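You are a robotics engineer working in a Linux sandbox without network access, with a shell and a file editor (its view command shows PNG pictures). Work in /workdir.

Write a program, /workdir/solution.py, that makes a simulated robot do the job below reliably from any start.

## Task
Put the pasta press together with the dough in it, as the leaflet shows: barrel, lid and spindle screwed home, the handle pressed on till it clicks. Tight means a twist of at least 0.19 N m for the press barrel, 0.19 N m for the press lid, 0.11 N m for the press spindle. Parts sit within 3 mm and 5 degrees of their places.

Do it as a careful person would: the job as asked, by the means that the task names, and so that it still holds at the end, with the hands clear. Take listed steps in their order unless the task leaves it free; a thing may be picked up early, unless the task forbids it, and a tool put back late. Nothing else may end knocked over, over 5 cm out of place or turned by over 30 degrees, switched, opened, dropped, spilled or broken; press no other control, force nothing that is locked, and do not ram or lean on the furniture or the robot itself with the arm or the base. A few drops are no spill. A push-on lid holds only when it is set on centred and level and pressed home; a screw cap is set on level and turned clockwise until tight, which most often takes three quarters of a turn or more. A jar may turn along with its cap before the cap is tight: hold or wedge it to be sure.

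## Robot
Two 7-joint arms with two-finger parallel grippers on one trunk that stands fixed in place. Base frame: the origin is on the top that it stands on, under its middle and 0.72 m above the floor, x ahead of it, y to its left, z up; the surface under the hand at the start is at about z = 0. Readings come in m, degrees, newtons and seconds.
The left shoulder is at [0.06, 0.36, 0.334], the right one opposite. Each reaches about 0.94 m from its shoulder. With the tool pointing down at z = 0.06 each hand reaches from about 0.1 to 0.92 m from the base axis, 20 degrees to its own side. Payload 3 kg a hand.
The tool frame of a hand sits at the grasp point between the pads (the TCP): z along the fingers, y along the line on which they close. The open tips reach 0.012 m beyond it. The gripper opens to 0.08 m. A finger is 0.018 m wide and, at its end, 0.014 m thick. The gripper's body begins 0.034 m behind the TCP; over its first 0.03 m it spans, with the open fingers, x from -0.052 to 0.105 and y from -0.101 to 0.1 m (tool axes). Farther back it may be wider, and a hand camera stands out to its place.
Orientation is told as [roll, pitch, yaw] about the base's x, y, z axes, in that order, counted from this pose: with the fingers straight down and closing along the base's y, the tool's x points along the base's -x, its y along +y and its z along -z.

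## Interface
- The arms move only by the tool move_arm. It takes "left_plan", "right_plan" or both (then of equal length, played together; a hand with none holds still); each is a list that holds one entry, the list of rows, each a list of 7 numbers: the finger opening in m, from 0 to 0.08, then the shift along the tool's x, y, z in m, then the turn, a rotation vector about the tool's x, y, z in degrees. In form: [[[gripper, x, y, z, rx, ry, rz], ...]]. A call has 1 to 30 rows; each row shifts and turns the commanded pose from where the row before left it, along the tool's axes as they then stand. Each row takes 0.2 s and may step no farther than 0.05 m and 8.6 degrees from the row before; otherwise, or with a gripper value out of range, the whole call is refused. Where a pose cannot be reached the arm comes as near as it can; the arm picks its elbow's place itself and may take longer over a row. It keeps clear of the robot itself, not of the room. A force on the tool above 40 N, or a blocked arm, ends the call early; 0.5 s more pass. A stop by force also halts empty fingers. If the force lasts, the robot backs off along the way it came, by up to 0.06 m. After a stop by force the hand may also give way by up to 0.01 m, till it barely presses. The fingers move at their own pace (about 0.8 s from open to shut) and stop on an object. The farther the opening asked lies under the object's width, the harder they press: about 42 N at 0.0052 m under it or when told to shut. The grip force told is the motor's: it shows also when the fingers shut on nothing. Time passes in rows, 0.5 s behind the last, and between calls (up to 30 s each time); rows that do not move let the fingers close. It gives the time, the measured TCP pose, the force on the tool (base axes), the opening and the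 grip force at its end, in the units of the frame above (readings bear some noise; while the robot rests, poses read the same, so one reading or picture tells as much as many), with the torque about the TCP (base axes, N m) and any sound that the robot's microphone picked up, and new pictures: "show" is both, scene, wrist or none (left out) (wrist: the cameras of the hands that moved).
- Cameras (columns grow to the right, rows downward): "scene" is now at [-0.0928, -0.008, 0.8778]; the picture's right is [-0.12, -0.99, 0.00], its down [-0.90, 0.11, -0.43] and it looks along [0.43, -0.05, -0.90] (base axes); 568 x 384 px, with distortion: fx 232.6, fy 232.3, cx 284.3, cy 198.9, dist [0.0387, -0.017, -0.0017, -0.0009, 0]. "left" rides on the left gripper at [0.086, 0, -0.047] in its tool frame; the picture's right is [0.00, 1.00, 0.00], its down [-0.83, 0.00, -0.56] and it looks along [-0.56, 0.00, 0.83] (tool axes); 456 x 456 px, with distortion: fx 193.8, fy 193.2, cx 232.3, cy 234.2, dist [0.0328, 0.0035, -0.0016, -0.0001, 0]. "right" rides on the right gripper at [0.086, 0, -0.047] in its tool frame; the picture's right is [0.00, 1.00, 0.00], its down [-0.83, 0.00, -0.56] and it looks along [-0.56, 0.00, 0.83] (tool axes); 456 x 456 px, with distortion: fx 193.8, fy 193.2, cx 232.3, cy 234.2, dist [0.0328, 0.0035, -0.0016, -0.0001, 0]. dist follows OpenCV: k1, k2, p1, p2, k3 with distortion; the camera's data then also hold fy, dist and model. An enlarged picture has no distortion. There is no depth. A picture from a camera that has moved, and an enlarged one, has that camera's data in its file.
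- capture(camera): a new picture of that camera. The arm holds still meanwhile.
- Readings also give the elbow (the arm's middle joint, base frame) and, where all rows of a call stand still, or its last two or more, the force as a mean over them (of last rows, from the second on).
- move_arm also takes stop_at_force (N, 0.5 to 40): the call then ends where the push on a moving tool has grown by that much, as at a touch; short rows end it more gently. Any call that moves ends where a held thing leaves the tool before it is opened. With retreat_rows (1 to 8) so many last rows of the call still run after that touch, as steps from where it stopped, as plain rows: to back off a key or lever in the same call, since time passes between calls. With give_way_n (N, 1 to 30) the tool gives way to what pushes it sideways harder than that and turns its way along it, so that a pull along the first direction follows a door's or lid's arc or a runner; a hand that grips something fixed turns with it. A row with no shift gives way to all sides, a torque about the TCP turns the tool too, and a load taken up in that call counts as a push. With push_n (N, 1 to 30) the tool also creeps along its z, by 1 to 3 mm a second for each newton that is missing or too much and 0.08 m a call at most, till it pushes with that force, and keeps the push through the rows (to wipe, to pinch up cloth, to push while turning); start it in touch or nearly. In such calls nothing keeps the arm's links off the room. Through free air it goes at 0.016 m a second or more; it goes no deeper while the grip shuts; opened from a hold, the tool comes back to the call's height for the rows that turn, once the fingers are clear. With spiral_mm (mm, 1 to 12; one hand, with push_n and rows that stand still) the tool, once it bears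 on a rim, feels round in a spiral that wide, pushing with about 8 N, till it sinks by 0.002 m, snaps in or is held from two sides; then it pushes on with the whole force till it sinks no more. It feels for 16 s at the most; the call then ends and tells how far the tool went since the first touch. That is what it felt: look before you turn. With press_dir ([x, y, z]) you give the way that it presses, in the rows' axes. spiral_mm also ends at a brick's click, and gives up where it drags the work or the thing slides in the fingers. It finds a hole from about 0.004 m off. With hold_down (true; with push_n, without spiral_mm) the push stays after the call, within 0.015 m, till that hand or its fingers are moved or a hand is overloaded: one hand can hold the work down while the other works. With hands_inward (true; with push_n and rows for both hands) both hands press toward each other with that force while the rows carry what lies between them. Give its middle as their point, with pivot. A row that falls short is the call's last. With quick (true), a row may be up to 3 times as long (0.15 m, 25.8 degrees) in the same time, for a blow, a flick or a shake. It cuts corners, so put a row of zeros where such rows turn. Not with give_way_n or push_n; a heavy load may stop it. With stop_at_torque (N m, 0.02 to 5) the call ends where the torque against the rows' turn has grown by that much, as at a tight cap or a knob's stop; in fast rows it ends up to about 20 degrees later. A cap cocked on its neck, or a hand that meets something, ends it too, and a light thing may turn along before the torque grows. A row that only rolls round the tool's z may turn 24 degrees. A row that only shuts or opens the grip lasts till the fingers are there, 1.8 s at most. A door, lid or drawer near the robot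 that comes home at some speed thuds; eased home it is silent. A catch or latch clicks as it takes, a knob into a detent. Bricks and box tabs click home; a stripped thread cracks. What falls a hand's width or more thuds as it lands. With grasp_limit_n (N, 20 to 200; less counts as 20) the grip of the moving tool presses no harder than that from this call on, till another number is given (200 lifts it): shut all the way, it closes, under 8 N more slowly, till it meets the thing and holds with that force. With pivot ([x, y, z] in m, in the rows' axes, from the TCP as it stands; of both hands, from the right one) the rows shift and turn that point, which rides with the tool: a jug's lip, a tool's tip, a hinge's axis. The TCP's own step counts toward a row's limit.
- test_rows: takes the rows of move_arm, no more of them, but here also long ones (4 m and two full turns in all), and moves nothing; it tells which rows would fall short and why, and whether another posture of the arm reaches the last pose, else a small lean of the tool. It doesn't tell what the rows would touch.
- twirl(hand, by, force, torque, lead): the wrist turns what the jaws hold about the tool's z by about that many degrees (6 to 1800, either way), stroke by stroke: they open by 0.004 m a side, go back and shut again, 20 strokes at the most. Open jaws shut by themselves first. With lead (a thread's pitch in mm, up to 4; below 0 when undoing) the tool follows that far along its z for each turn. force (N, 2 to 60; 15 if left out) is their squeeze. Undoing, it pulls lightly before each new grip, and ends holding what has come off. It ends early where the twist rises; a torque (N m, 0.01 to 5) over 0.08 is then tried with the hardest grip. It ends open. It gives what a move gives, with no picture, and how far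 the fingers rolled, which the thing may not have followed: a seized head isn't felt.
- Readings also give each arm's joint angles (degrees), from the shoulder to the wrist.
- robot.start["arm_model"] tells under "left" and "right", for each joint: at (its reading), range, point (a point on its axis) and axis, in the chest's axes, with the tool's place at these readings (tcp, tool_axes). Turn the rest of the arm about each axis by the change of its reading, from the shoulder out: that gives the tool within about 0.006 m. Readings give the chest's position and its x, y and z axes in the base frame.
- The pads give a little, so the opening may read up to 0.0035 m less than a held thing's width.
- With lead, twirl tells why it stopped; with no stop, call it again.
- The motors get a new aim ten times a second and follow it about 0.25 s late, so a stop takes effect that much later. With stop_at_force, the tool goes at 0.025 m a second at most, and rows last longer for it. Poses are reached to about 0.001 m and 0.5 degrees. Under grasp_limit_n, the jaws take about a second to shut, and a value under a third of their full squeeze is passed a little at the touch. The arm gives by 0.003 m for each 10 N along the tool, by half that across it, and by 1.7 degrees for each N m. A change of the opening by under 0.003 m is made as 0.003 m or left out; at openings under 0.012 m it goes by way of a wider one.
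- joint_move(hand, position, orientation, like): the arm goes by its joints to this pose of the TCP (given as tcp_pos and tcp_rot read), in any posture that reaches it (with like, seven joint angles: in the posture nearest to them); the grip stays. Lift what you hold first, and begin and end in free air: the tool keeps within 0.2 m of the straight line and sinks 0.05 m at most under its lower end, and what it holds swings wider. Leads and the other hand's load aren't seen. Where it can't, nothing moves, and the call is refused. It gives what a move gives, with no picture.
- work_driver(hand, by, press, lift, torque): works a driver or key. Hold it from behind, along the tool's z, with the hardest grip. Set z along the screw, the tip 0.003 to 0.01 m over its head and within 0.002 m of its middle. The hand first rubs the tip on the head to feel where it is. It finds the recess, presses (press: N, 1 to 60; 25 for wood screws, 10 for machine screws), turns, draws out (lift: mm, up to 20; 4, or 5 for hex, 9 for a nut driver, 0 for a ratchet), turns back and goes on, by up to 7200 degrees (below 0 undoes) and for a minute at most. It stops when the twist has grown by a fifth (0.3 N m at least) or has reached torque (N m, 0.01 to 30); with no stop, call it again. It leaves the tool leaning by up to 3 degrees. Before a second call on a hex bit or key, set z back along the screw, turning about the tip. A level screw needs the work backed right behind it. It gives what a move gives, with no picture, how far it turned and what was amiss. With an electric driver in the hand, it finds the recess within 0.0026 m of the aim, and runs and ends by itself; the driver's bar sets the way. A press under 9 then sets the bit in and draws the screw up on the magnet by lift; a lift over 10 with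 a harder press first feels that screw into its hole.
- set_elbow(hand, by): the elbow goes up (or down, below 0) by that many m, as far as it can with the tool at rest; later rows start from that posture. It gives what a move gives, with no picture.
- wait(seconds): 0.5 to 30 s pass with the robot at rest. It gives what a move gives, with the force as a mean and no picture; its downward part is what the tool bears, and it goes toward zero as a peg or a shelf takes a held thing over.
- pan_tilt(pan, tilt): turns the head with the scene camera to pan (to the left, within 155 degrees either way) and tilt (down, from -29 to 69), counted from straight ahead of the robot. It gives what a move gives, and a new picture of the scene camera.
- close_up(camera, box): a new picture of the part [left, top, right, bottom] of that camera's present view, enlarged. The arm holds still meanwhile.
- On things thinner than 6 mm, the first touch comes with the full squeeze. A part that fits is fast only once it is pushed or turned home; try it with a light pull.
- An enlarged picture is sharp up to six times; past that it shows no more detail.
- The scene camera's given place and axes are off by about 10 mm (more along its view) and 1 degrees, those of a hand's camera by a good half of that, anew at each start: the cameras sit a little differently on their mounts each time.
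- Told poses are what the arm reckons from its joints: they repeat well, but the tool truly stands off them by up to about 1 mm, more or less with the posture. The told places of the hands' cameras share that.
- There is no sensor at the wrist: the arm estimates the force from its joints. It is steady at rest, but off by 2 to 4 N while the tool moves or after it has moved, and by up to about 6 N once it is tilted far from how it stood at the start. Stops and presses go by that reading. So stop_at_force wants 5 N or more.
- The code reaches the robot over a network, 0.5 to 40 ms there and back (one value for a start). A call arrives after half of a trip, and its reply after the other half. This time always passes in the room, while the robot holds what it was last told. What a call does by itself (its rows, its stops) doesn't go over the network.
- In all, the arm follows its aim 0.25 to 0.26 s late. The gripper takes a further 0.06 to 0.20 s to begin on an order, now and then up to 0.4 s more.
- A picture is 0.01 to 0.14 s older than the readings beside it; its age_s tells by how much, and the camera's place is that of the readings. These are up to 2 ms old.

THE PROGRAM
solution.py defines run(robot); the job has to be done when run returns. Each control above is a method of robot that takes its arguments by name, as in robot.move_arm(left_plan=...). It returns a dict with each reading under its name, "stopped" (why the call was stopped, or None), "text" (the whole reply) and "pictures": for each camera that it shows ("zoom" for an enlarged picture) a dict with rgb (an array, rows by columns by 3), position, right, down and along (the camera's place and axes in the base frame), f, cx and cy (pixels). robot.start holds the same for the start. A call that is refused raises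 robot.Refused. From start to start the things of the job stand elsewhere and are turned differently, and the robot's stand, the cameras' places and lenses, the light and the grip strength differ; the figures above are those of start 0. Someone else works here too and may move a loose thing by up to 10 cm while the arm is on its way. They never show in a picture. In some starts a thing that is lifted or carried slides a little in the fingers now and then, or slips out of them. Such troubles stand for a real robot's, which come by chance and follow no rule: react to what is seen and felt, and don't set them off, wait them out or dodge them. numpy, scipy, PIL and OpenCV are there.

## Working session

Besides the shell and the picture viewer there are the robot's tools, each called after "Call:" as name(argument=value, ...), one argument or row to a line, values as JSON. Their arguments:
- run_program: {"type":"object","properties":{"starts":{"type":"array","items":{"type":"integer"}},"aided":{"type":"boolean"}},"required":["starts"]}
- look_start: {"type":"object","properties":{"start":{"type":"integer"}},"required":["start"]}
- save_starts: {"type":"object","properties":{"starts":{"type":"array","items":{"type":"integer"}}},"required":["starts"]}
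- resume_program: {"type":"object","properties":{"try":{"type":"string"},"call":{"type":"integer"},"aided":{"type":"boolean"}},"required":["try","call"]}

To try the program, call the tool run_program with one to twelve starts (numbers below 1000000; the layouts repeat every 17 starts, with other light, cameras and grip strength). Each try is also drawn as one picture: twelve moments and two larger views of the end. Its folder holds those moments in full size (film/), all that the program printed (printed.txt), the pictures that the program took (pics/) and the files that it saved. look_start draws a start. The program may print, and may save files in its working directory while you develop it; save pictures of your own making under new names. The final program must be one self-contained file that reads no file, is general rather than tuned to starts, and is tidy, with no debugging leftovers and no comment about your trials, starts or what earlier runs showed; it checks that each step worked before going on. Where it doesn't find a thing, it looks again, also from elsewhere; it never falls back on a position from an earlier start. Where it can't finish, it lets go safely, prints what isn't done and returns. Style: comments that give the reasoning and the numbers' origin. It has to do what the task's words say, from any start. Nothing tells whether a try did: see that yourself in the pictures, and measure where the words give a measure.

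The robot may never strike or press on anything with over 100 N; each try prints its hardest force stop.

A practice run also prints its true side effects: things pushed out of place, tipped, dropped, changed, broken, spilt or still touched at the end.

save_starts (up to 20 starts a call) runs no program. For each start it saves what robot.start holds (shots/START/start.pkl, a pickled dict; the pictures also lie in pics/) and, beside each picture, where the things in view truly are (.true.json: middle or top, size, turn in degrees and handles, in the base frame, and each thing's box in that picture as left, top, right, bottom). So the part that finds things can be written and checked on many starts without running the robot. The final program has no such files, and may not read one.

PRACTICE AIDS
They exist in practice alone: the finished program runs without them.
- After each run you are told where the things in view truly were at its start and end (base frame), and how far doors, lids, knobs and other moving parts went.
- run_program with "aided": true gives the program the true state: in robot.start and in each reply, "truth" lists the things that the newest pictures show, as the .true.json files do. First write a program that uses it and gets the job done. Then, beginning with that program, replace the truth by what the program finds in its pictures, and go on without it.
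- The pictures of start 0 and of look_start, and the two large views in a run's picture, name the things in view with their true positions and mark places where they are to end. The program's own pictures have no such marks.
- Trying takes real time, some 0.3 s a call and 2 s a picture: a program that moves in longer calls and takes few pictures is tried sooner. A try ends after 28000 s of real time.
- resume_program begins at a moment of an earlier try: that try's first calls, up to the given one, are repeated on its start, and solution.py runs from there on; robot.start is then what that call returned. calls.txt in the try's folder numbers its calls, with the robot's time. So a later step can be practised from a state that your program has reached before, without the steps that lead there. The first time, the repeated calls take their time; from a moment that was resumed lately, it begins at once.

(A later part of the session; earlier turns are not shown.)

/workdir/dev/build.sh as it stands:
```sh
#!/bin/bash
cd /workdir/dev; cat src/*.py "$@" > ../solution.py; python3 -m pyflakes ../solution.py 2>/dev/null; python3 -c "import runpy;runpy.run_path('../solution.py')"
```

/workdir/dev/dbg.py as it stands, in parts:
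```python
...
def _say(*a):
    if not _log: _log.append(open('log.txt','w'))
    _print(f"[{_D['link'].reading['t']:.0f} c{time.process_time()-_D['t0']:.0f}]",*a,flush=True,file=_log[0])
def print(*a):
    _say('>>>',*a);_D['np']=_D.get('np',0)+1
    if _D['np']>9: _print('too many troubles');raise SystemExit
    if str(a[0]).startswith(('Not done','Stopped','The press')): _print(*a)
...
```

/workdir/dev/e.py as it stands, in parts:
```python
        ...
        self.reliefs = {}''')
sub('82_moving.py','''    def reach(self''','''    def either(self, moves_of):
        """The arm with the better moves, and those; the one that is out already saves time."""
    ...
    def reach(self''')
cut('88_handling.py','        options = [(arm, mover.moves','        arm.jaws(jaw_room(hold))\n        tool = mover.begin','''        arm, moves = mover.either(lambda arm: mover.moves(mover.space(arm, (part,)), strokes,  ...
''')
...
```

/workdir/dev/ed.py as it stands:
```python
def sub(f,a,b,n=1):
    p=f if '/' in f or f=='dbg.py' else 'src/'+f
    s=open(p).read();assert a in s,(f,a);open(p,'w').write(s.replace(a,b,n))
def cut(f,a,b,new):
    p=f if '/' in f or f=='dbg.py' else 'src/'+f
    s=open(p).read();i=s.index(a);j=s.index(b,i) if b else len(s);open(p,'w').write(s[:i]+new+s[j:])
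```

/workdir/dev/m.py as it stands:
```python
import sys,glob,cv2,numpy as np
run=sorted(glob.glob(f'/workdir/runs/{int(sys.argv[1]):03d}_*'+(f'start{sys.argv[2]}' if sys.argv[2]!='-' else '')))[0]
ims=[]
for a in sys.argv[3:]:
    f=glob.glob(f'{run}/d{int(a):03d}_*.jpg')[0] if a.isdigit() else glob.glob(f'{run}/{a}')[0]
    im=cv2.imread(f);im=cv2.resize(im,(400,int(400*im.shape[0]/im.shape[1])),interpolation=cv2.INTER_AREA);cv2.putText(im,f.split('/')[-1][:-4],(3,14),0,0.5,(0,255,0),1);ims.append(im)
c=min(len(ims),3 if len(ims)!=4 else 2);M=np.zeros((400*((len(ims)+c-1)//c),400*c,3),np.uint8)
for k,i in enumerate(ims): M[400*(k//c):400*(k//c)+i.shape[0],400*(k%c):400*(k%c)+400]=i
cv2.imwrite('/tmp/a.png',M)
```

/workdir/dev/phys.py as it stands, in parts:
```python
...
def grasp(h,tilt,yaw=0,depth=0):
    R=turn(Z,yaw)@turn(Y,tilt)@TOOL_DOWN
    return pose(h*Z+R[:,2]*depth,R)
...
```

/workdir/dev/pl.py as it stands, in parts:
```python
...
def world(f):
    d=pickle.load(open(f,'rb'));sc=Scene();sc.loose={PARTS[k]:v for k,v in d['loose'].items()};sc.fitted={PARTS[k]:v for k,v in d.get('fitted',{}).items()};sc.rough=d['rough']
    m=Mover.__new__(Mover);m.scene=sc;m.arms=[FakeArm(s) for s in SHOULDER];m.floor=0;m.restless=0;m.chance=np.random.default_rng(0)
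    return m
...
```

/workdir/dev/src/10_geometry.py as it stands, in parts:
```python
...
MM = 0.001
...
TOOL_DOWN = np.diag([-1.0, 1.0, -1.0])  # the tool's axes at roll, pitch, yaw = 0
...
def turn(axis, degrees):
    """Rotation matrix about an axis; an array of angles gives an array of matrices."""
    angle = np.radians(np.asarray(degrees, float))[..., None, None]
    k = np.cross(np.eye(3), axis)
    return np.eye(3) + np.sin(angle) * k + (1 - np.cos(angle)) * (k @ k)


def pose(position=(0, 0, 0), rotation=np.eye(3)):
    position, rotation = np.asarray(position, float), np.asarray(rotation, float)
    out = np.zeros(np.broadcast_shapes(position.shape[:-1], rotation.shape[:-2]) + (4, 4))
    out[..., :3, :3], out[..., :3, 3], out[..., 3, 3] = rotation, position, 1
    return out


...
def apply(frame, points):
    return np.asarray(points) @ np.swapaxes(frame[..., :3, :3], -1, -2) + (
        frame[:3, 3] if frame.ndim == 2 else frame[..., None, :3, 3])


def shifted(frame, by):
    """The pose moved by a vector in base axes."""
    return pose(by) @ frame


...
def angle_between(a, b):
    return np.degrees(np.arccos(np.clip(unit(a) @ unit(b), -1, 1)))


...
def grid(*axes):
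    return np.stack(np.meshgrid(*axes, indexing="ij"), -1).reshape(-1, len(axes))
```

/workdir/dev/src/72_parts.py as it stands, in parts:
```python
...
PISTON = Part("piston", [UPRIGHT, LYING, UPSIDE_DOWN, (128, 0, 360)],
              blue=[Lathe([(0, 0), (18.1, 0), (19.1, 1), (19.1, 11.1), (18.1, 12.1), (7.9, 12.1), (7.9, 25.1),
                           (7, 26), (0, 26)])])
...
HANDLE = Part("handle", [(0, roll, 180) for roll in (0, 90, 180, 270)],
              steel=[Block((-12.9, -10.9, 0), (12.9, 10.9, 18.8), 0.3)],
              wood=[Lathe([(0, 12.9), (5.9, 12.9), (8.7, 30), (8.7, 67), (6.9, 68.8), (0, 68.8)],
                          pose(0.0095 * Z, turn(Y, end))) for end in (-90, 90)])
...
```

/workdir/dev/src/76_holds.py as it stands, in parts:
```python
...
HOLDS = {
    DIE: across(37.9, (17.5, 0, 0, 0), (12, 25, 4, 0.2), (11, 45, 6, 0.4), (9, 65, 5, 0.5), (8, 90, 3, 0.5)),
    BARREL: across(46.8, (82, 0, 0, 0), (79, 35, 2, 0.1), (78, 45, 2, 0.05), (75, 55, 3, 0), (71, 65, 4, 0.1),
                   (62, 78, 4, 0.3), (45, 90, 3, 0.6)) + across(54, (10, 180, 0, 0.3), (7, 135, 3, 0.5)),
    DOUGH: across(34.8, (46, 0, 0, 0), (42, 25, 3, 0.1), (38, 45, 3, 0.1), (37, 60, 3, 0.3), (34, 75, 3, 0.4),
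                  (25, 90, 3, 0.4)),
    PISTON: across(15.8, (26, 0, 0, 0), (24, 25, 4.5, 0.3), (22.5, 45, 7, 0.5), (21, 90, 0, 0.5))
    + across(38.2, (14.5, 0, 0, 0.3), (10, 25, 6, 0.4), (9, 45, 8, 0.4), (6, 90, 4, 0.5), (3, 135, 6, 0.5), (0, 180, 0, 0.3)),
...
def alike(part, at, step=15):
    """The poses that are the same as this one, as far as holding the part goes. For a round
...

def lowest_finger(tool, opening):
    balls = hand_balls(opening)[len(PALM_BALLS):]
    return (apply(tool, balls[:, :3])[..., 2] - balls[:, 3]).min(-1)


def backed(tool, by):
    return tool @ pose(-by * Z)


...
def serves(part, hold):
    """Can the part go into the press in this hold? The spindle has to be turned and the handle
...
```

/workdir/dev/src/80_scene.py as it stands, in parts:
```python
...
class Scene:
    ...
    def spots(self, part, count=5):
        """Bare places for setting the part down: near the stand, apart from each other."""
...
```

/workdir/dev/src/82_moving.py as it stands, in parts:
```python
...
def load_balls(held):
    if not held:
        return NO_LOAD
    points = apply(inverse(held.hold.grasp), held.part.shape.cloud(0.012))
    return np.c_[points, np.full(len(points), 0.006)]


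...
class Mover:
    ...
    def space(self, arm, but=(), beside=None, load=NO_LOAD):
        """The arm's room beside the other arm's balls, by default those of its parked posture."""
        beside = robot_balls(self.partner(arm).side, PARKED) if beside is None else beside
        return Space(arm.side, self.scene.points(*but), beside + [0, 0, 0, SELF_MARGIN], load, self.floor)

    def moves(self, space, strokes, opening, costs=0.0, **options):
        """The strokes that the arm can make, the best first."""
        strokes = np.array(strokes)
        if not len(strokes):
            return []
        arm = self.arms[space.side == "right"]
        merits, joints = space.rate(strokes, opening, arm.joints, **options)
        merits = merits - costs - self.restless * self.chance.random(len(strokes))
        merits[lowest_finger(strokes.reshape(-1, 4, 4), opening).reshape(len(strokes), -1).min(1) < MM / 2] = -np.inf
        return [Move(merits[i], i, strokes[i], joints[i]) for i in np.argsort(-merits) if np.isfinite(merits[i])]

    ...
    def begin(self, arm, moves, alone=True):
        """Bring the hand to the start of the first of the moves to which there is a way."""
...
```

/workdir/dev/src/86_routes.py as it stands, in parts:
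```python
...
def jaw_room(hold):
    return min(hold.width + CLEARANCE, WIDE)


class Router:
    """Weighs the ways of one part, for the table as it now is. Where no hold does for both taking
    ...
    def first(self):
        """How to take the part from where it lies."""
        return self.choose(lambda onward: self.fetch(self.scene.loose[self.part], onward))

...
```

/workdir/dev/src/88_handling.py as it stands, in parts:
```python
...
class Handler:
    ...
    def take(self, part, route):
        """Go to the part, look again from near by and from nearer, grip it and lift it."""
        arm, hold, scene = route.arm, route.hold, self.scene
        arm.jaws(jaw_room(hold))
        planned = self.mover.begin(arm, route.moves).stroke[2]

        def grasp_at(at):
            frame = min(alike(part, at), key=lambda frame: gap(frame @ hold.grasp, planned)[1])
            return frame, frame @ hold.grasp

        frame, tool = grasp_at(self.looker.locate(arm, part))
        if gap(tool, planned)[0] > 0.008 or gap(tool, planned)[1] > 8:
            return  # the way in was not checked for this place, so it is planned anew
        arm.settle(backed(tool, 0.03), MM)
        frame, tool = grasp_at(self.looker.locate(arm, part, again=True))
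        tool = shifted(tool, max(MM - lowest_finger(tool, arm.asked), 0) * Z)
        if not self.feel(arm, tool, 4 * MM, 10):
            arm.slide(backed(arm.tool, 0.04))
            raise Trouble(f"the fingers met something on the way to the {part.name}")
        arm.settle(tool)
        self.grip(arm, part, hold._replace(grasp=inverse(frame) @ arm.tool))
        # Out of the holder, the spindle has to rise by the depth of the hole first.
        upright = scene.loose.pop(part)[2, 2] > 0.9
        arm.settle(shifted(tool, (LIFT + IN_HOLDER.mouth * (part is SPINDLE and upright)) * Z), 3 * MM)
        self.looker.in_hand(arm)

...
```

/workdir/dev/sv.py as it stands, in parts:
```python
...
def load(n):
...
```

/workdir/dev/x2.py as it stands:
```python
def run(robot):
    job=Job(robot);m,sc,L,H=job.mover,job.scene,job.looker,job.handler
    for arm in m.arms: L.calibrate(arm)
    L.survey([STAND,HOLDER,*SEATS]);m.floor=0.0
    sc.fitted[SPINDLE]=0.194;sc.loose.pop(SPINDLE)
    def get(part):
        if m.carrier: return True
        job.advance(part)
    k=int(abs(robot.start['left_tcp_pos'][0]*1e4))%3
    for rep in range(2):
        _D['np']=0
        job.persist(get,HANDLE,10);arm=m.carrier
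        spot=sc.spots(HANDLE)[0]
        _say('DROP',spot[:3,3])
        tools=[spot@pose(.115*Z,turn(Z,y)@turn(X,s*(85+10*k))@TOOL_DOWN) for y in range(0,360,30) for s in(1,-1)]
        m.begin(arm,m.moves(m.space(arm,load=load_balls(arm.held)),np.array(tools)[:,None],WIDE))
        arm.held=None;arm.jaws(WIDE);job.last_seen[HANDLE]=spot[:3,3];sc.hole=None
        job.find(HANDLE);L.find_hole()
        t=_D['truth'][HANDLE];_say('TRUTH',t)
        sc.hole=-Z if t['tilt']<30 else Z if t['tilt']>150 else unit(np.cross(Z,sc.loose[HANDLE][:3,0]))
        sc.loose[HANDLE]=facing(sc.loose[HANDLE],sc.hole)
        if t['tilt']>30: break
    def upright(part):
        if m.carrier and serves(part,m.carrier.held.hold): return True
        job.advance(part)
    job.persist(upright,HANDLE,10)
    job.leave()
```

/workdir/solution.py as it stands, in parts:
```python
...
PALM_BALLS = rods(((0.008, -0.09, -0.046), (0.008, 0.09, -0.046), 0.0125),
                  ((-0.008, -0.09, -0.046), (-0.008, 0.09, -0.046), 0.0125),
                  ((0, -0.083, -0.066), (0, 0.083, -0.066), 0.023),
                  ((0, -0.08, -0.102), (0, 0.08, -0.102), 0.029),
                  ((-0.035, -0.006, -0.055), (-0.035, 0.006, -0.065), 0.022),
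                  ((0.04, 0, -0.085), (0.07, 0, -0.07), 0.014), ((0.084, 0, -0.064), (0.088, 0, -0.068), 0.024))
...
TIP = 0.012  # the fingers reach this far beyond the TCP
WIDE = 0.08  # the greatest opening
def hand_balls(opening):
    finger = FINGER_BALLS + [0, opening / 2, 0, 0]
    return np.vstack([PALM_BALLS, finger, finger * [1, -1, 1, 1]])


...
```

Call:
run_program(
  starts=[0,2,5],
  aided=true,
)

```text
start 0: the program crashed; ended at 138 s after 108 calls; force stops 0; side effects: pp handle is still touched; picture: runs/031_start0/film.png
truly, at the start (base frame, m): pasta press stand middle [0.389, -0.037, 0.055], turned -11.0 degrees; bronze pasta die middle [0.307, 0.162, 0.008], turned 10.0 degrees; pasta dough middle [0.444, 0.216, 0.025], turned -94.0 degrees; press piston middle [0.247, 0.04, 0.013], turned 76.0 degrees; press barrel middle [0.184, 0.125, 0.026], turned 20.0 degrees; press lid middle [0.218, -0.228, 0.017], turned 100.0 degrees; press spindle middle [0.505, -0.192, 0.011], turned 117.0 degrees; press handle middle [0.179, -0.098, 0.01], turned 156.0 degrees; pasta press leaflet middle [0.643, 0.084, 0.118], turned -92.0 degrees; dough board middle [0.42, 0.16, 0.005], turned -86.0 degrees; drying rod middle [0.345, 0.269, 0.017], turned -90.0 degrees; drying rod middle [0.35, 0.309, 0.017], turned -90.0 degrees; spindle holder middle [0.36, -0.18, 0.018], turned -90.0 degrees; drying rod middle [0.348, 0.349, 0.017], turned -90.0 degrees; drying rod middle [0.355, 0.389, 0.017], turned -90.0 degrees; rod rest middle [0.35, 0.388, 0.01], turned -90.0 degrees
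truly, at the end (base frame, m): pasta press stand middle [0.389, -0.037, 0.055], turned -11.0 degrees; bronze pasta die middle [0.307, 0.162, 0.008], turned 10.0 degrees; pasta dough middle [0.444, 0.216, 0.025], turned -94.0 degrees; press barrel middle [0.184, 0.125, 0.026], turned 20.0 degrees; press lid middle [0.218, -0.228, 0.017], turned 100.0 degrees; press spindle middle [0.505, -0.192, 0.011], turned 117.0 degrees; press handle middle [0.178, -0.097, 0.049], turned 156.0 degrees; spindle holder middle [0.36, -0.18, 0.018], turned -90.0 degrees; rack handle middle [0.209, -0.33, 0.045], turned 0.0 degrees; notched rail middle [0.267, -0.39, 0.036], turned -90.0 degrees; rail holder middle [0.265, -0.39, 0.01], turned -90.0 degrees; notched rail middle [0.322, -0.39, 0.036], turned -90.0 degrees; rack handle middle [0.209, -0.45, 0.045], turned 0.0 degrees; dough board middle [0.42, 0.16, 0.005], turned -86.0 degrees; drip pan middle [0.428, -0.39, 0.013], turned -90.0 degrees; drying rod middle [0.345, 0.269, 0.017], turned -90.0 degrees
Traceback (most recent call last):
  File "solution.py", line 2288, in run
    m.begin(arm,m.moves(m.space(arm,load=load_balls(arm.held)),np.array(tools)[:,None],WIDE))
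    ~~~~~~~^^^^^^^^^^^^^^^^^^^^^^^^^^^^^^^^^^^^^^^^^^^^^^^^^^^^^^^^^^^^^^^^^^^^^^^^^^^^^^^^^^
  File "solution.py", line 1484, in begin
    raise Trouble(f"the {arm.side} arm finds no way")
<run_path>.Trouble: the left arm finds no way

start 2: the program crashed; ended at 148 s after 109 calls; force stops 1, the hardest at 56 N; side effects: pp handle is still touched; picture: runs/031_start2/film.png
truly, at the start (base frame, m): pasta press stand middle [0.385, -0.088, 0.055], turned -3.0 degrees; bronze pasta die middle [0.247, -0.211, 0.008], turned 175.0 degrees; pasta dough middle [0.272, 0.025, 0.025], turned 173.0 degrees; press piston middle [0.161, -0.266, 0.013], turned -140.0 degrees; press barrel middle [0.182, -0.027, 0.026], turned 180.0 degrees; press lid middle [0.258, -0.29, 0.017], turned -119.0 degrees; press spindle middle [0.425, -0.228, 0.01], turned 174.0 degrees; press handle middle [0.1, -0.173, 0.01], turned 18.0 degrees; pasta press leaflet middle [0.635, -0.105, 0.118], turned -87.0 degrees; dough board middle [0.42, 0.06, 0.005], turned -86.0 degrees; spindle holder middle [0.36, -0.28, 0.018], turned -90.0 degrees; drying rod middle [0.345, 0.169, 0.017], turned -90.0 degrees; drying rod middle [0.35, 0.209, 0.017], turned -90.0 degrees; drying rod middle [0.348, 0.249, 0.017], turned -90.0 degrees; notched rail middle [0.322, -0.49, 0.036], turned -90.0 degrees; drip pan middle [0.428, -0.49, 0.013], turned -90.0 degrees
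truly, at the end (base frame, m): pasta press stand middle [0.385, -0.088, 0.055], turned -3.0 degrees; press barrel middle [0.182, -0.027, 0.026], turned 180.0 degrees; press lid middle [0.258, -0.29, 0.017], turned -119.0 degrees; press spindle middle [0.425, -0.228, 0.01], turned 174.0 degrees; press handle middle [0.1, -0.172, 0.047], turned 18.0 degrees; rack handle middle [0.209, -0.43, 0.045], turned 0.0 degrees; spindle holder middle [0.36, -0.28, 0.018], turned -90.0 degrees; notched rail middle [0.267, -0.49, 0.036], turned -90.0 degrees; rail holder middle [0.265, -0.49, 0.01], turned -90.0 degrees; notched rail middle [0.322, -0.49, 0.036], turned -90.0 degrees; rack handle middle [0.209, -0.55, 0.045], turned 0.0 degrees; dough board middle [0.42, 0.06, 0.005], turned -86.0 degrees; drying rod middle [0.345, 0.169, 0.017], turned -90.0 degrees
Traceback (most recent call last):
  File "solution.py", line 2288, in run
    m.begin(arm,m.moves(m.space(arm,load=load_balls(arm.held)),np.array(tools)[:,None],WIDE))
    ~~~~~~~^^^^^^^^^^^^^^^^^^^^^^^^^^^^^^^^^^^^^^^^^^^^^^^^^^^^^^^^^^^^^^^^^^^^^^^^^^^^^^^^^^
  File "solution.py", line 1484, in begin
    raise Trouble(f"the {arm.side} arm finds no way")
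<run_path>.Trouble: the left arm finds no way

start 5: the program crashed; ended at 137 s after 102 calls; force stops 0; side effects: pp handle is still touched; picture: runs/031_start5/film.png
truly, at the start (base frame, m): pasta press stand middle [0.401, -0.011, 0.055], turned -153.0 degrees; bronze pasta die middle [0.172, 0.139, 0.008], turned -144.0 degrees; pasta dough middle [0.302, 0.203, 0.025], turned -61.0 degrees; press piston middle [0.135, -0.092, 0.013], turned 92.0 degrees; press barrel middle [0.159, 0.02, 0.026], turned 1.0 degrees; press lid middle [0.063, -0.133, 0.017], turned -94.0 degrees; press spindle middle [0.256, 0.092, 0.011], turned 142.0 degrees; press handle middle [0.25, -0.063, 0.01], turned 93.0 degrees; pasta press leaflet middle [0.647, 0.005, 0.118], turned -91.0 degrees; drying rod middle [0.355, 0.389, 0.017], turned -90.0 degrees; drying rod middle [0.351, 0.429, 0.017], turned -90.0 degrees; drying rod middle [0.346, 0.469, 0.017], turned -90.0 degrees; drying rod middle [0.353, 0.509, 0.017], turned -90.0 degrees; drying rod middle [0.348, 0.349, 0.017], turned -90.0 degrees; rod rest middle [0.35, 0.388, 0.01], turned -90.0 degrees; drying rod middle [0.35, 0.309, 0.017], turned -90.0 degrees
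truly, at the end (base frame, m): pasta press stand middle [0.401, -0.011, 0.055], turned -153.0 degrees; bronze pasta die middle [0.172, 0.139, 0.008], turned -144.0 degrees; pasta dough middle [0.302, 0.203, 0.025], turned -61.0 degrees; press piston middle [0.135, -0.092, 0.013], turned 92.0 degrees; press barrel middle [0.159, 0.02, 0.026], turned 1.0 degrees; press lid middle [0.063, -0.133, 0.017], turned -94.0 degrees; press spindle middle [0.256, 0.092, 0.011], turned 142.0 degrees; press handle middle [0.249, -0.063, 0.05], turned 93.0 degrees; spindle holder middle [0.36, -0.18, 0.018], turned -90.0 degrees; rack handle middle [0.209, -0.33, 0.045], turned 0.0 degrees; notched rail middle [0.267, -0.39, 0.036], turned -90.0 degrees; rail holder middle [0.265, -0.39, 0.01], turned -90.0 degrees; notched rail middle [0.322, -0.39, 0.036], turned -90.0 degrees; dough board middle [0.42, 0.16, 0.005], turned -86.0 degrees; drip pan middle [0.428, -0.39, 0.013], turned -90.0 degrees; rack handle middle [0.209, -0.45, 0.045], turned 0.0 degrees
Traceback (most recent call last):
  File "solution.py", line 2288, in run
    m.begin(arm,m.moves(m.space(arm,load=load_balls(arm.held)),np.array(tools)[:,None],WIDE))
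    ~~~~~~~^^^^^^^^^^^^^^^^^^^^^^^^^^^^^^^^^^^^^^^^^^^^^^^^^^^^^^^^^^^^^^^^^^^^^^^^^^^^^^^^^^
  File "solution.py", line 1484, in begin
    raise Trouble(f"the {arm.side} arm finds no way")
<run_path>.Trouble: the left arm finds no way
```

```bash
cd /workdir/dev; W=260 ./lg 31 2 '.' 200 | tail -19; ./lg 31 0 'hole' ; ./lg 31 5 'hole'; grep -n "force\|stop" ../runs/031_start2/calls.txt | tail -5 | cut -c1-300
```

```text
[103] die [ 0.2465 -0.2129 0.008 ] tilt 0 err [-0.5 -1.9 -0. ] true 0/175
[103] barrel [ 0.1814 -0.0275 0.0253] tilt 93 err [-0.6 -0.5 -0.7] true 93/180
[103] spindle [ 0.4245 -0.2303 0.0104] tilt 84 err [-0.5 -2.3 0.4] true 84/174
[103] handle [ 0.0995 -0.1731 0.0091] tilt 180 err [-0.5 -0.1 -0.9] true 0/18
[103] dough [0.2724 0.0233 0.025 ] tilt 0 err [ 0.4 -1.7 0. ] true 0/173
[103] piston [ 0.1605 -0.2672 0.013 ] tilt 0 err [-0.5 -1.2 -0. ] true 0/-140
[103] lid [ 0.2569 -0.2913 0.0171] tilt 0 err [-1.1 -1.3 0.1] true 0/-119
[114] REFUSED joint_move joint_move was refused: it found no way there; nothing moved
[115] REFUSED joint_move joint_move was refused: it found no way there; nothing moved
[116] REFUSED joint_move joint_move was refused: it found no way there; nothing moved
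[121] d001_hole_handle w 0.78 at [ 0.1013 -0.1712 0.0184] tilt 179.8 yaw 17 err [ 1.3 1.8 -1. ] true 0/18
[121] hole sign [-0. 0. 1.] 0.05
[121] hole sign [-0.3 1. -0. ] 0.17
[121] FIRST handle merit -1.68 left hold p[-1.5 0. 13.7] tilt -20.0 w22 q [ 38. 30. 40. 133. 4. 23. -92.] seat None 
[136] d002_locate_handle w 0.72 at [ 0.1002 -0.1724 -0.0005] tilt 0.2 yaw 17 err [ 0.2 0.6 -1.1] true 0/18
[138] d003_locate_handle w 0.68 at [ 0.1003 -0.1725 -0.0003] tilt 0.3 yaw 17 err [ 0.3 0.5 -0.9] true 0/18
[144] move_arm {} z 0.015 F [-1.9, 0.6, 0.5] Tz -0.03 w 0.027 grip 0.0 stops so far: 1, the hardest at 56 N |  the force on the tool passed its limit at 56 N (the readings are from after the stop)
[148] d004_hand_handle w 0.63 at [ 0.0995 -0.1721 0.0375] tilt 0.6 yaw -162 err [-0.5 0. -0.1] true 0/18 hold p[-2.4 0. 15.5] tilt -20.0 w22 open 0.022 grip 43.9
[148] DROP [ 0.15 -0.68 0. ]
[102] d001_hole_handle w 0.72 at [ 0.1778 -0.098 -0.0022] tilt 2.3 yaw 155 err [-1. 0.3 -2.8] true 0/156
[102] hole sign [0. 0. 1.] 0.03
[102] hole sign [ 0.4 0.9 -0. ] 0.2
[110] d002_hole_handle w 0.73 at [ 0.1792 -0.0981 -0.0011] tilt 1.8 yaw 156 err [ 0.4 0.2 -1.7] true 0/156
[110] hole sign [-0.4 -0.9 0. ] 0.18
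[110] hole sign [0. 0. 1.] 0.06
[102] d001_hole_handle w 0.63 at [ 0.251 -0.0618 -0.0003] tilt 4.1 yaw 93 err [ 0.4 1.1 -0.9] true 0/93
[102] hole sign [-0.1 -0. 1. ] 0.05
[102] hole sign [1. 0. 0.1] 0.27
[111] d002_hole_handle w 0.74 at [ 0.2488 -0.0622 0.0189] tilt 176.3 yaw 93 err [-0.5 0.8 -0.5] true 0/93
[111] hole sign [-0.1 0. 1. ] 0.0
[111] hole sign [-1. -0. -0.1] 0.18
```

```bash
cd /workdir/runs/031_start2; tail -16 calls.txt | cut -c1-260; ls film | tr '\n' ' '; cd /workdir/dev; python3 m.py 31 2 3 4 film/$(ls ../runs/031_start2/film | tail -1)
```

```text
91 128.4 s joint_move
92 130.4 s joint_move
93 133.5 s joint_move
94 135.9 s joint_move
95 135.9 s close_up
96 138.2 s move_arm
97 138.3 s close_up
98 140.6 s move_arm
99 141.3 s move_arm
100 142.0 s move_arm
101 142.7 s move_arm
102 143.4 s move_arm
103 144.3 s move_arm
104 146.4 s move_arm
105 147.7 s move_arm
106 147.7 s close_up
00_0s.png 01_12s.png 02_25s.png 03_42s.png 04_55s.png 05_65s.png 06_83s.png 07_95s.png 08_109s.png 09_123s.png 10_138s.png 11_148s.png 
```

View /tmp/a.png

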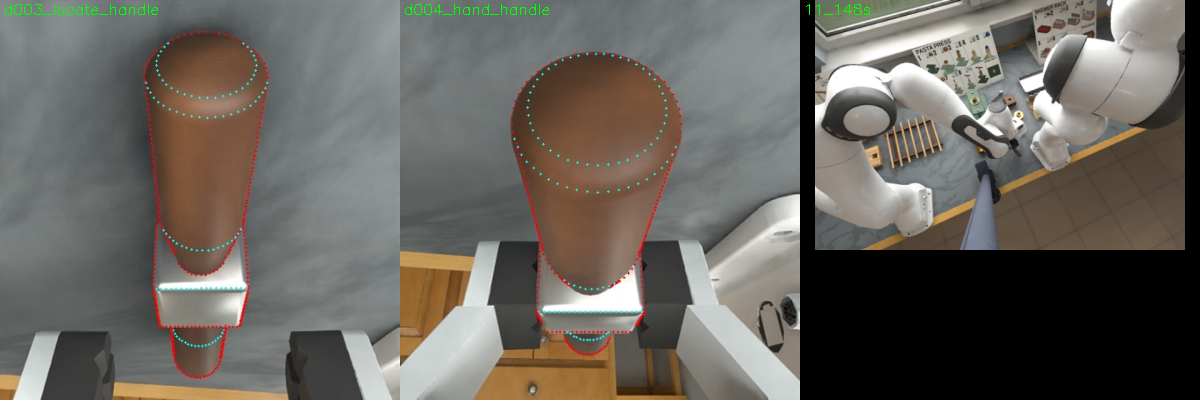

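```bash
cd /workdir/dev; python3 - <<'EOF'
from ed import *
cut('76_holds.py','def lowest_finger','def backed','''def lowest_finger(tool, opening):
    """The height of the fingers' lowest point; the tips' corners stand out of their balls."""
    tips = grid((-0.009, 0.009), np.array([-1, 1]) * (opening / 2 + 0.014), [TIP])
    balls = np.vstack([hand_balls(opening)[len(PALM_BALLS):], np.c_[tips, np.zeros(4)]])
    return (apply(tool, balls[:, :3])[..., 2] - balls[:, 3]).min(-1)


''')
sub('76_holds.py','(22.5, 45, 7, 0.5)','(23.5, 45, 7, 0.5)')
sub('82_moving.py','.min(1) < MM / 2] = -np.inf','.min(1) < -1.2 * MM] = -np.inf')
sub('88_handling.py','''        tool = shifted(tool, max(MM - lowest_finger(tool, arm.asked), 0) * Z)''','''        # The tips keep off the table by more than the 1 mm that the tool may stand off its told place.
        tool = shifted(tool, max(1.5 * MM - lowest_finger(tool, arm.asked), 0) * Z)''')
sub('./x2.py','''        spot=sc.spots(HANDLE)[0]
        _say('DROP',spot[:3,3])
        tools=[spot@pose(.115*Z,turn(Z,y)@turn(X,s*(85+10*k))@TOOL_DOWN) for y in range(0,360,30) for s in(1,-1)]
''','''        tools=[spot@pose(.135*Z,turn(Z,y)@turn(X,s*(75+10*k))@TOOL_DOWN) for y in range(0,360,30) for s in(1,-1) for spot in sc.spots(HANDLE,12) if spot[0,3]>.2]
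''')
sub('./x2.py','job.last_seen[HANDLE]=spot[:3,3]','job.last_seen[HANDLE]=arm.tool[:3,3]')
sub('./x2.py','m.begin(arm,m.moves(m.space(arm,load=load_balls(arm.held)),np.array(tools)[:,None],WIDE))','m.begin(arm,m.moves(m.space(arm,load=load_balls(arm.held)),np.array(tools)[:,None],.03))')
EOF
./build.sh dbg.py x2.py; cat lib.py | head -12; cat > q.py <<'EOF'
from pl import *
for p,hs in HOLDS.items():
    out=[]
    for h in hs:
        if h.grasp[2,0]>1e-3: continue
        lows=[]
        for rest,_ in p.rests[:2]:
            t=np.array(alike(p,rest))@h.grasp;t=t[(t[:,2,2]<-.15)&(abs(t[:,2,1])<.01)]
            lows.append(f"{lowest_finger(t,jaw_room(h)).max()*1000:.1f}" if len(t) else '-')
        out.append(f"{angle_between(h.grasp[:3,2],-Z):.0f}{'S' if serves(p,h) else ''}:"+'/'.join(lows))
    print(p.name,*out[:12])
m=world('/workdir/runs/029_start1/scene.pkl');import time;t=time.time();r=Router(m,PISTON).first();print(r.merit,time.time()-t,r.hold and r.hold.grasp.round(3))
for s in (0,2,5):
    m=world(f'/workdir/runs/031_start{s}/scene.pkl');sc=m.scene;k=1
    tools=[spot@pose(.135*Z,turn(Z,y)@turn(X,s*(75+10*k))@TOOL_DOWN) for y in range(0,360,30) for s in(1,-1) for spot in sc.spots(HANDLE,12) if spot[0,3]>.2]
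    print([[(round(x.merit,1),x.stroke[0][:2,3].round(2)) for x in m.moves(m.space(a),np.array(tools)[:,None],.03)[:1]] for a in m.arms])
EOF
timeout 500 ./py q.py
```

```text
import glob,os,pickle,json,time
_d=os.path.dirname(os.path.abspath(__file__))
for _f in sorted(glob.glob(_d+'/src/*.py')): exec(compile(open(_f).read(),_f,'exec'))
np.set_printoptions(precision=4,suppress=True,linewidth=200)
from PIL import Image
def tile(ims,cols,out='/tmp/a.png'):
    ims=list(ims);h=max(i.shape[0] for i in ims);w=max(i.shape[1] for i in ims)
    M=np.zeros((h*((len(ims)+cols-1)//cols),w*cols,3),np.uint8)
    for k,i in enumerate(ims): M[h*(k//cols):h*(k//cols)+i.shape[0],w*(k%cols):w*(k%cols)+i.shape[1]]=i
    Image.fromarray(M).save(out)
die 0S:5.5/- 25:0.9/7.4 45:0.4/8.3 65:-2.1/8.8 90:-/9.9
barrel 0S:-/70.0 35S:10.9/65.6 45S:10.6/64.6 55S:11.5/62.5 65S:13.0/59.5 78S:14.7/51.5 90:16.0/- 180:-/- 135:14.4/-
dough 0S:34.0/- 25S:30.0/5.4 45S:25.3/4.7 60S:24.7/5.1 75S:23.0/6.4 90:-/8.4
piston 0S:14.0/- 25S:13.4/7.8 45S:13.6/9.2 90:-/7.1 0:2.5/- 25:0.8/8.4 45:-0.2/9.9 90:-/11.1 135:-/8.5 180:-/-
lid 0S:4.0/- 25S:0.9/- 45S:0.4/- 90:-/- 135:-/16.6 180:-/17.2 0S:20.0/-
spindle 0S:- 40:2.1 52:2.3 65:2.9 78:4.5 90:1.8 125:-0.8
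handle 0S:1.7/- 20S:-0.9/- 90:-/3.1 90:-/0.5 90:-/0.5 180:-/- 160:-/- 90:-/3.1 90:-/0.5 90:-/0.5 0:1.7/- 90:-/3.1
-2.6377032750193314 2.6635324954986572 [[-0.707  0.    -0.707  0.005]
 [ 0.     1.     0.     0.   ]
 [ 0.707  0.    -0.707  0.028]
 [ 0.     0.     0.     1.   ]]
[[], []]
[[], []]
[[(np.float64(-0.8), array([ 0.23, -0.16]))], [(np.float64(-0.5), array([ 0.23, -0.16]))]]
```

```bash
cd /workdir/dev; python3 - <<'EOF'
from ed import *
sub('76_holds.py','(9, 65, 5, 0.5)','(11, 65, 5, 0.5)')
sub('./x2.py','spot@pose(.135*Z,turn(Z,y)@turn(X,s*(75+10*k))@TOOL_DOWN) for y in range(0,360,30) for s in(1,-1) for spot in sc.spots(HANDLE,12) if spot[0,3]>.2]','spot@pose(z*Z,turn(Z,y)@turn(X,s*a)@TOOL_DOWN) for y in range(0,360,30) for s in(1,-1) for z,a in((.11,60),(.15,80)) for spot in sc.spots(HANDLE,12) if spot[0,3]>.16]')
EOF
./build.sh dbg.py x2.py
```

```text
(no output)
```

Call:
run_program(
  starts=[5,8,10],
  aided=true,
)

```text
start 5: the program crashed; ended at 252 s after 159 calls; force stops 0; side effects: none; picture: runs/032_start5/film.png
truly, at the start (base frame, m): pasta press stand middle [0.401, -0.011, 0.055], turned -153.0 degrees; bronze pasta die middle [0.172, 0.139, 0.008], turned -144.0 degrees; pasta dough middle [0.302, 0.203, 0.025], turned -61.0 degrees; press piston middle [0.135, -0.092, 0.013], turned 92.0 degrees; press barrel middle [0.159, 0.02, 0.026], turned 1.0 degrees; press lid middle [0.063, -0.133, 0.017], turned -94.0 degrees; press spindle middle [0.256, 0.092, 0.011], turned 142.0 degrees; press handle middle [0.25, -0.063, 0.01], turned 93.0 degrees; pasta press leaflet middle [0.647, 0.005, 0.118], turned -91.0 degrees; drying rod middle [0.355, 0.389, 0.017], turned -90.0 degrees; drying rod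 middle [0.351, 0.429, 0.017], turned -90.0 degrees; drying rod middle [0.346, 0.469, 0.017], turned -90.0 degrees; drying rod middle [0.353, 0.509, 0.017], turned -90.0 degrees; drying rod middle [0.348, 0.349, 0.017], turned -90.0 degrees; rod rest middle [0.35, 0.388, 0.01], turned -90.0 degrees; drying rod middle [0.35, 0.309, 0.017], turned -90.0 degrees
truly, at the end (base frame, m): pasta press stand middle [0.401, -0.011, 0.055], turned -153.0 degrees; bronze pasta die middle [0.172, 0.139, 0.008], turned -144.0 degrees; pasta dough middle [0.302, 0.203, 0.025], turned -61.0 degrees; press piston middle [0.135, -0.092, 0.013], turned 92.0 degrees; press barrel middle [0.159, 0.02, 0.026], turned 1.0 degrees; press lid middle [0.063, -0.133, 0.017], turned -94.0 degrees; press spindle middle [0.256, 0.092, 0.011], turned 142.0 degrees; press handle middle [0.25, -0.063, 0.01], turned 93.0 degrees; spindle holder middle [0.36, -0.18, 0.018], turned -90.0 degrees; rack handle middle [0.209, -0.33, 0.045], turned 0.0 degrees; dough board middle [0.42, 0.16, 0.005], turned -86.0 degrees; rail holder middle [0.265, -0.39, 0.01], turned -90.0 degrees; drying rod middle [0.345, 0.269, 0.017], turned -90.0 degrees; drip pan middle [0.428, -0.39, 0.013], turned -90.0 degrees; drying rod middle [0.35, 0.309, 0.017], turned -90.0 degrees; pasta press leaflet middle [0.647, 0.005, 0.118], turned -91.0 degrees
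Traceback (most recent call last):
  File "solution.py", line 2289, in run
    m.begin(arm,m.moves(m.space(arm,load=load_balls(arm.held)),np.array(tools)[:,None],.03))
                                                    ^^^^^^^^
AttributeError: 'NoneType' object has no attribute 'held'

start 8: the program crashed; ended at 168 s after 147 calls; force stops 0; side effects: pp handle is still touched; picture: runs/032_start8/film.png
truly, at the start (base frame, m): pasta press stand middle [0.36, -0.085, 0.055], turned 180.0 degrees; bronze pasta die middle [0.304, 0.069, 0.008], turned -113.0 degrees; pasta dough middle [0.433, -0.201, 0.025], turned -29.0 degrees; press piston middle [0.178, 0.096, 0.013], turned 12.0 degrees; press barrel middle [0.144, 0.006, 0.026], turned -163.0 degrees; press lid middle [0.261, -0.306, 0.017], turned -29.0 degrees; press spindle middle [0.077, -0.122, 0.01], turned 157.0 degrees; press handle middle [0.187, -0.183, 0.01], turned -178.0 degrees; pasta press leaflet middle [0.609, -0.138, 0.118], turned -91.0 degrees; notched rail middle [0.322, -0.49, 0.036], turned -90.0 degrees; drip pan middle [0.428, -0.49, 0.013], turned -90.0 degrees; notched rail middle [0.267, -0.49, 0.036], turned -90.0 degrees; spindle holder middle [0.36, -0.28, 0.018], turned -90.0 degrees; rail holder middle [0.265, -0.49, 0.01], turned -90.0 degrees; dough board middle [0.42, 0.06, 0.005], turned -86.0 degrees
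truly, at the end (base frame, m): pasta press stand middle [0.36, -0.085, 0.055], turned 180.0 degrees; bronze pasta die middle [0.304, 0.069, 0.008], turned -113.0 degrees; pasta dough middle [0.433, -0.201, 0.025], turned -29.0 degrees; press piston middle [0.178, 0.096, 0.013], turned 12.0 degrees; press barrel middle [0.144, 0.006, 0.026], turned -163.0 degrees; press lid middle [0.261, -0.306, 0.017], turned -29.0 degrees; press spindle middle [0.077, -0.122, 0.01], turned 157.0 degrees; press handle middle [0.188, -0.183, 0.048], turned -177.0 degrees; spindle holder middle [0.36, -0.28, 0.018], turned -90.0 degrees; rack handle middle [0.209, -0.43, 0.045], turned 0.0 degrees; notched rail middle [0.267, -0.49, 0.036], turned -90.0 degrees; rail holder middle [0.265, -0.49, 0.01], turned -90.0 degrees; notched rail middle [0.322, -0.49, 0.036], turned -90.0 degrees; dough board middle [0.42, 0.06, 0.005], turned -86.0 degrees; rack handle middle [0.209, -0.55, 0.045], turned 0.0 degrees; drying rod middle [0.345, 0.169, 0.017], turned -90.0 degrees
Traceback (most recent call last):
  File "solution.py", line 2289, in run
    m.begin(arm,m.moves(m.space(arm,load=load_balls(arm.held)),np.array(tools)[:,None],.03))
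    ~~~~~~~^^^^^^^^^^^^^^^^^^^^^^^^^^^^^^^^^^^^^^^^^^^^^^^^^^^^^^^^^^^^^^^^^^^^^^^^^^^^^^^^^
  File "solution.py", line 1486, in begin
    raise Trouble(f"the {arm.side} arm finds no way")
<run_path>.Trouble: the left arm finds no way

start 10: the program ran to its end; ended at 266 s after 174 calls; force stops 0; side effects: none; picture: runs/032_start10/film.png
truly, at the start (base frame, m): pasta press stand middle [0.406, -0.051, 0.055], turned -8.0 degrees; bronze pasta die middle [0.205, -0.112, 0.008], turned 55.0 degrees; pasta dough middle [0.141, -0.063, 0.025], turned -74.0 degrees; press piston middle [0.291, 0.192, 0.013], turned 112.0 degrees; press barrel middle [0.15, 0.203, 0.026], turned 144.0 degrees; press lid middle [0.185, -0.219, 0.017], turned 76.0 degrees; press spindle middle [0.284, -0.214, 0.011], turned -22.0 degrees; press handle middle [0.203, 0.079, 0.01], turned 151.0 degrees; pasta press leaflet middle [0.654, -0.004, 0.118], turned -91.0 degrees; drip pan middle [0.428, -0.39, 0.013], turned -90.0 degrees; notched rail middle [0.322, -0.39, 0.036], turned -90.0 degrees; spindle holder middle [0.36, -0.18, 0.018], turned -90.0 degrees; notched rail middle [0.267, -0.39, 0.036], turned -90.0 degrees; rack handle middle [0.209, -0.33, 0.045], turned 0.0 degrees; rail holder middle [0.265, -0.39, 0.01], turned -90.0 degrees; dough board middle [0.42, 0.16, 0.005], turned -86.0 degrees
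truly, at the end (base frame, m): pasta press stand middle [0.406, -0.051, 0.055], turned -8.0 degrees; bronze pasta die middle [0.205, -0.112, 0.008], turned 55.0 degrees; pasta dough middle [0.141, -0.063, 0.025], turned -74.0 degrees; press piston middle [0.292, 0.193, 0.013], turned 113.0 degrees; press barrel middle [0.15, 0.203, 0.026], turned 144.0 degrees; press lid middle [0.185, -0.219, 0.017], turned 76.0 degrees; press spindle middle [0.284, -0.214, 0.011], turned -22.0 degrees; press handle middle [0.209, 0.04, 0.01], turned 14.0 degrees
```

```bash
cd /workdir/dev; for s in 5 8 10; do echo == $s; W=210 ./lg 32 $s '>>>|FIRST|NEXT|REFUSED|hole|TRUTH|locate|_hand_|move_arm|] handle' 34; done
```

```text
== 5
[110] d001_hole_handle w 0.76 at [ 0.2499 -0.0623 0.0186] tilt 177.4 yaw 92 err [ 0.3 0.8 -0.8] true 0/93
[110] hole sign [-0. -0. 1.] 0.28
[110] hole sign [1. 0. 0.] 0.23
[120] d002_hole_handle w 0.73 at [ 0.2488 -0.0621 0.0191] tilt 176.3 yaw 92 err [-0.6 0.9 -0.3] true 0/93
[120] hole sign [-0.1 0. 1. ] 0.0
[120] hole sign [-1. -0. -0.1] 0.2
[120] FIRST handle merit -inf
[120] >>> handle: no hand can take it
[156] d003_hole_handle w 0.76 at [ 0.2497 -0.0622 -0.0003] tilt 3.7 yaw 92 err [ 0.3 0.8 -1. ] true 0/93
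[156] hole sign [ 0.1 -0. 1. ] 0.25
[156] hole sign [ 1. 0. -0.1] 0.21
[163] d004_hole_handle w 0.77 at [ 0.249 -0.0634 -0.0007] tilt 4.7 yaw 93 err [-0.2 -0.4 -1.3] true 0/93
[163] hole sign [-1. -0. 0.1] 0.26
[163] hole sign [0.1 0. 1. ] 0.07
[163] FIRST handle merit -inf
[163] >>> handle: no hand can take it
[202] d005_hole_handle w 0.76 at [ 0.2513 -0.0625 0.0186] tilt 176.1 yaw 92 err [ 0.7 0.5 -0.8] true 0/93
[202] hole sign [ 0.1 -0. 1. ] 0.25
[202] hole sign [ 1. 0. -0.1] 0.21
[209] d006_hole_handle w 0.76 at [ 0.249 -0.0634 -0.0006] tilt 4.6 yaw 93 err [-0.3 -0.4 -1.2] true 0/93
[209] hole sign [-1. -0. 0.1] 0.26
[209] hole sign [0.1 0. 1. ] 0.04
[209] FIRST handle merit -inf
[209] >>> handle: no hand can take it
[245] d007_hole_handle w 0.76 at [ 0.2498 -0.0624 0.0186] tilt 177.8 yaw 92 err [ 0.1 0.7 -0.8] true 0/93
[245] hole sign [-0. -0. 1.] 0.29
[245] hole sign [1. 0. 0.] 0.23
[252] d008_hole_handle w 0.75 at [ 0.2497 -0.0635 -0.0008] tilt 1.3 yaw 93 err [-0.5 -0.5 -1.4] true 0/93
[252] hole sign [-1. -0. -0.] 0.11
[252] hole sign [-0. -0. 1.] 0.04
== 8
[142] REFUSED joint_move joint_move was refused: it found no way there; nothing moved
[145] d001_hole_handle w 0.77 at [ 0.1874 -0.1836 -0.0009] tilt 1.1 yaw 3 err [ 0.4 -0.5 -1.5] true 0/-178
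[145] hole sign [0. 0. 1.] 0.03
[145] hole sign [ 0.1 -1. 0. ] 0.14
[153] d002_hole_handle w 0.77 at [ 0.1876 -0.1838 0.0181] tilt 179.9 yaw 2 err [ 0.6 -0.8 -1.3] true 0/-178
[153] hole sign [-0. -0. 1.] 0.1
[153] hole sign [-0. 1. 0.] 0.26
[153] FIRST handle merit -1.18 left hold p[ 0. 0. 14.] tilt 0.0 w22 q [ 78. 25. -1. 126. 1. 29. -101.] seat None 
[157] d003_locate_handle w 0.75 at [ 0.1881 -0.1835 -0.0005] tilt 0.2 yaw 3 err [ 1.1 -0.4 -1.1] true 0/-178
[160] d004_locate_handle w 0.73 at [ 0.1876 -0.1832 -0.0006] tilt 0.3 yaw 3 err [ 0.6 -0.2 -1.2] true 0/-178
[168] d005_hand_handle w 0.74 at [ 0.1879 -0.1829 0.0382] tilt 0.7 yaw -177 err [-0.2 0.2 -0.4] true 1/-177 hold p[ 0.2 0.2 14.7] tilt -0.3 w22 open 0.0218 grip 35.3
== 10
[103] d001_hole_handle w 0.76 at [ 0.2012 0.0788 -0.003 ] tilt 0.9 yaw 150 err [-1.7 -0.2 -3.6] true 0/151
[103] hole sign [ 0. -0. 1.] 0.04
[103] hole sign [ 0.5 0.9 -0. ] 0.17
[110] d002_hole_handle w 0.78 at [0.2024 0.0787 0.0181] tilt 178.2 yaw 151 err [-0.7 -0.6 -1.3] true 0/151
[110] hole sign [0. 0. 1.] 0.04
[110] hole sign [-0.5 -0.9 0. ] 0.1
[110] FIRST handle merit -1.11 right hold p[ 0. 0. 14.] tilt 0.0 w22 q [ 42. 16. 27. 144. -19. 22. -65.] seat None 
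[115] d003_locate_handle w 0.73 at [ 0.2028 0.079 -0.0006] tilt 0.3 yaw 151 err [-0.2 -0.1 -1.2] true 0/151
[118] d004_locate_handle w 0.71 at [ 0.2026 0.0792 -0.001 ] tilt 1.5 yaw 151 err [-0.6 0. -1.6] true 0/151
[126] d005_hand_handle w 0.74 at [0.2019 0.0781 0.0384] tilt 0.2 yaw 151 err [-1.1 0.1 -1.2] true 0/151 hold p[-0.5 0. 14.9] tilt 0.4 w22 open 0.0216 grip 30.7
[133] move_arm {} z 0.1103 F [0.2, 0.6, -2.3] Tz -0.22 w 0.0796 grip 0.0 heard: thud
[168] d006_hole_handle w 0.71 at [0.2873 0.1467 0.0083] tilt 90.7 yaw 150 err [ 0. -1.2 -2.9] true 90/150
[168] hole sign [0. 0. 1.] 0.03
[168] hole sign [ 0.5 0.9 -0. ] 0.03
[173] d007_hole_handle w 0.76 at [0.2957 0.1638 0.0081] tilt 89.1 yaw 151 err [-0.8 -0.4 -2.7] true 90/150
[173] hole sign [-0.5 -0.9 0. ] 0.7
[173] hole sign [0. 0. 1.] 0.11
[173] TRUTH {name: press handle, centre: [0.292, 0.156, 0.011], size: [0.14, 0.022, 0.019], yaw: 150.0, tilt: 90, foot_top_z: [0.0, 0.022]}
[173] FIRST handle merit -6.16 right hold p[55. -4.5 9.5] tilt 0.0 w17 q [ 58. 26. 2. 125. -2. 30. 91.] seat None 
[210] d008_locate_handle w 0.76 at [0.2955 0.1641 0.01 ] tilt 91.6 yaw 150 err [-1.1 -0.1 -1.3] true 90/150
[212] d009_locate_handle w 0.73 at [0.2859 0.1477 0.0093] tilt 89.4 yaw 150 err [-1.5 -0.1 -1.6] true 90/150
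[221] d010_hand_handle w 0.75 at [0.286 0.1477 0.0497] tilt 90.0 yaw -30 err [-0.2 -0.1 -1.3] true 90/150 hold p[54.8 -4.7 9.5] tilt -90.1 w17 open 0.0168 grip 31.3
[221] NEXT handle merit -4.82 right hold p[54.8 -4.7 9.5] tilt -90.1 w17 q [ 30. 15. 19. 111. 55. 37. 31.] seat None HANDOVER hold p[-1.5 0. 13.7] tilt -20.0 w22
[226] d011_hand_handle w 0.69 at [0.4163 0.1934 0.3357] tilt 53.8 yaw -15 err [-0.4 1.7 -0.7] true 53/165 hold p[55. -4.4 9.4] tilt -90.5 w17 open 0.0168 grip 30.9
[240] d012_hand_handle w 0.58 at [0.417 0.1932 0.3348] tilt 53.6 yaw -15 err [ 0.3 -0.5 0.4] true 53/165 hold p[-2.8 0.2 14.2] tilt -20.2 w22 open 0.022 grip 31.0
[249] d013_hand_handle w 0.64 at [0.2291 0.0083 0.0523] tilt 0.3 yaw -165 err [ 0.1 0.2 -0.3] true 0/15 hold p[-2.9 0.2 14.4] tilt -20.3 w22 open 0.022 grip 31.0
[252] d014_hand_handle w 0.65 at [0.2099 0.0404 0.0252] tilt 0.3 yaw -165 err [ 0.9 0.3 -0.4] true 1/15 hold p[-2.8 0.2 14.3] tilt -20.4 w22 open 0.022 grip 31.4
[254] d015_hand_handle w 0.66 at [0.2103 0.04 0.0049] tilt 0.1 yaw -165 err [ 0.3 0. -0.7] true 1/15 hold p[-2.7 0.2 14.3] tilt -20.5 w22 open 0.022 grip 31.2
[256] move_arm {stop_at_force: 6} z 0.0151 F [-3.4, -0.5, -0.2] Tz -0.03 w 0.022 grip 30.8  touch
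[257] move_arm {stop_at_force: 6} z 0.015 F [-1.6, -0.9, -1.3] Tz -0.07 w 0.022 grip 30.6  touch
```

```bash
cd /workdir/dev; timeout 300 ./py pl.py 32:5:scene_fail:handle; cp /tmp/a.png /tmp/b.png; python3 m.py 32 10 7; python3 -c "
import cv2,numpy as np
a=cv2.imread('/tmp/a.png');b=cv2.imread('/tmp/b.png');r=__import__('pickle').load(open('/workdir/runs/032_start10/d007_hole_handle.pkl','rb'))['rgb'][...,::-1];n=r.shape[0];cv2.imwrite('/tmp/a.png',np.hstack([b,cv2.resize(r[n//3:2*n//3,n//3:2*n//3],(400,400))]))"
```

```text
32:5:scene_fail:handle [ 0.2465 -0.0639 -0.0012] 0.99
[ 0.  0. 14.] 0 serves True | left hand -24 low -4.2 take -inf fit -0.9 | right hand -24 low -4.2 take -inf fit -0.9
[-2.  0. 14.] -20 serves True | left hand -4 low -6.7 take -inf fit -1.0 | right hand -4 low -6.7 take -inf fit -1.0
[ 2.  0. 14.] 20 serves True | left hand -4 low -6.7 take -inf fit -1.0 | right hand -4 low -6.7 take -inf fit -1.0
[55.  0. 14.] 0 serves False | left hand 9 low -3.4 take -inf fit -inf | right hand 9 low -3.4 take -inf fit -inf
[58.  0. 13.] 35 serves False | left hand -6 low -7.1 take -inf fit -inf | right hand -6 low -7.1 take -inf fit -inf
[-55.   0.  14.] 0 serves False | left hand 9 low -3.4 take -inf fit -inf | right hand 9 low -3.4 take -inf fit -inf
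[-58.   0.  13.] -35 serves False | left hand -7 low -7.1 take -inf fit -inf | right hand -7 low -7.1 take -inf fit -inf
```

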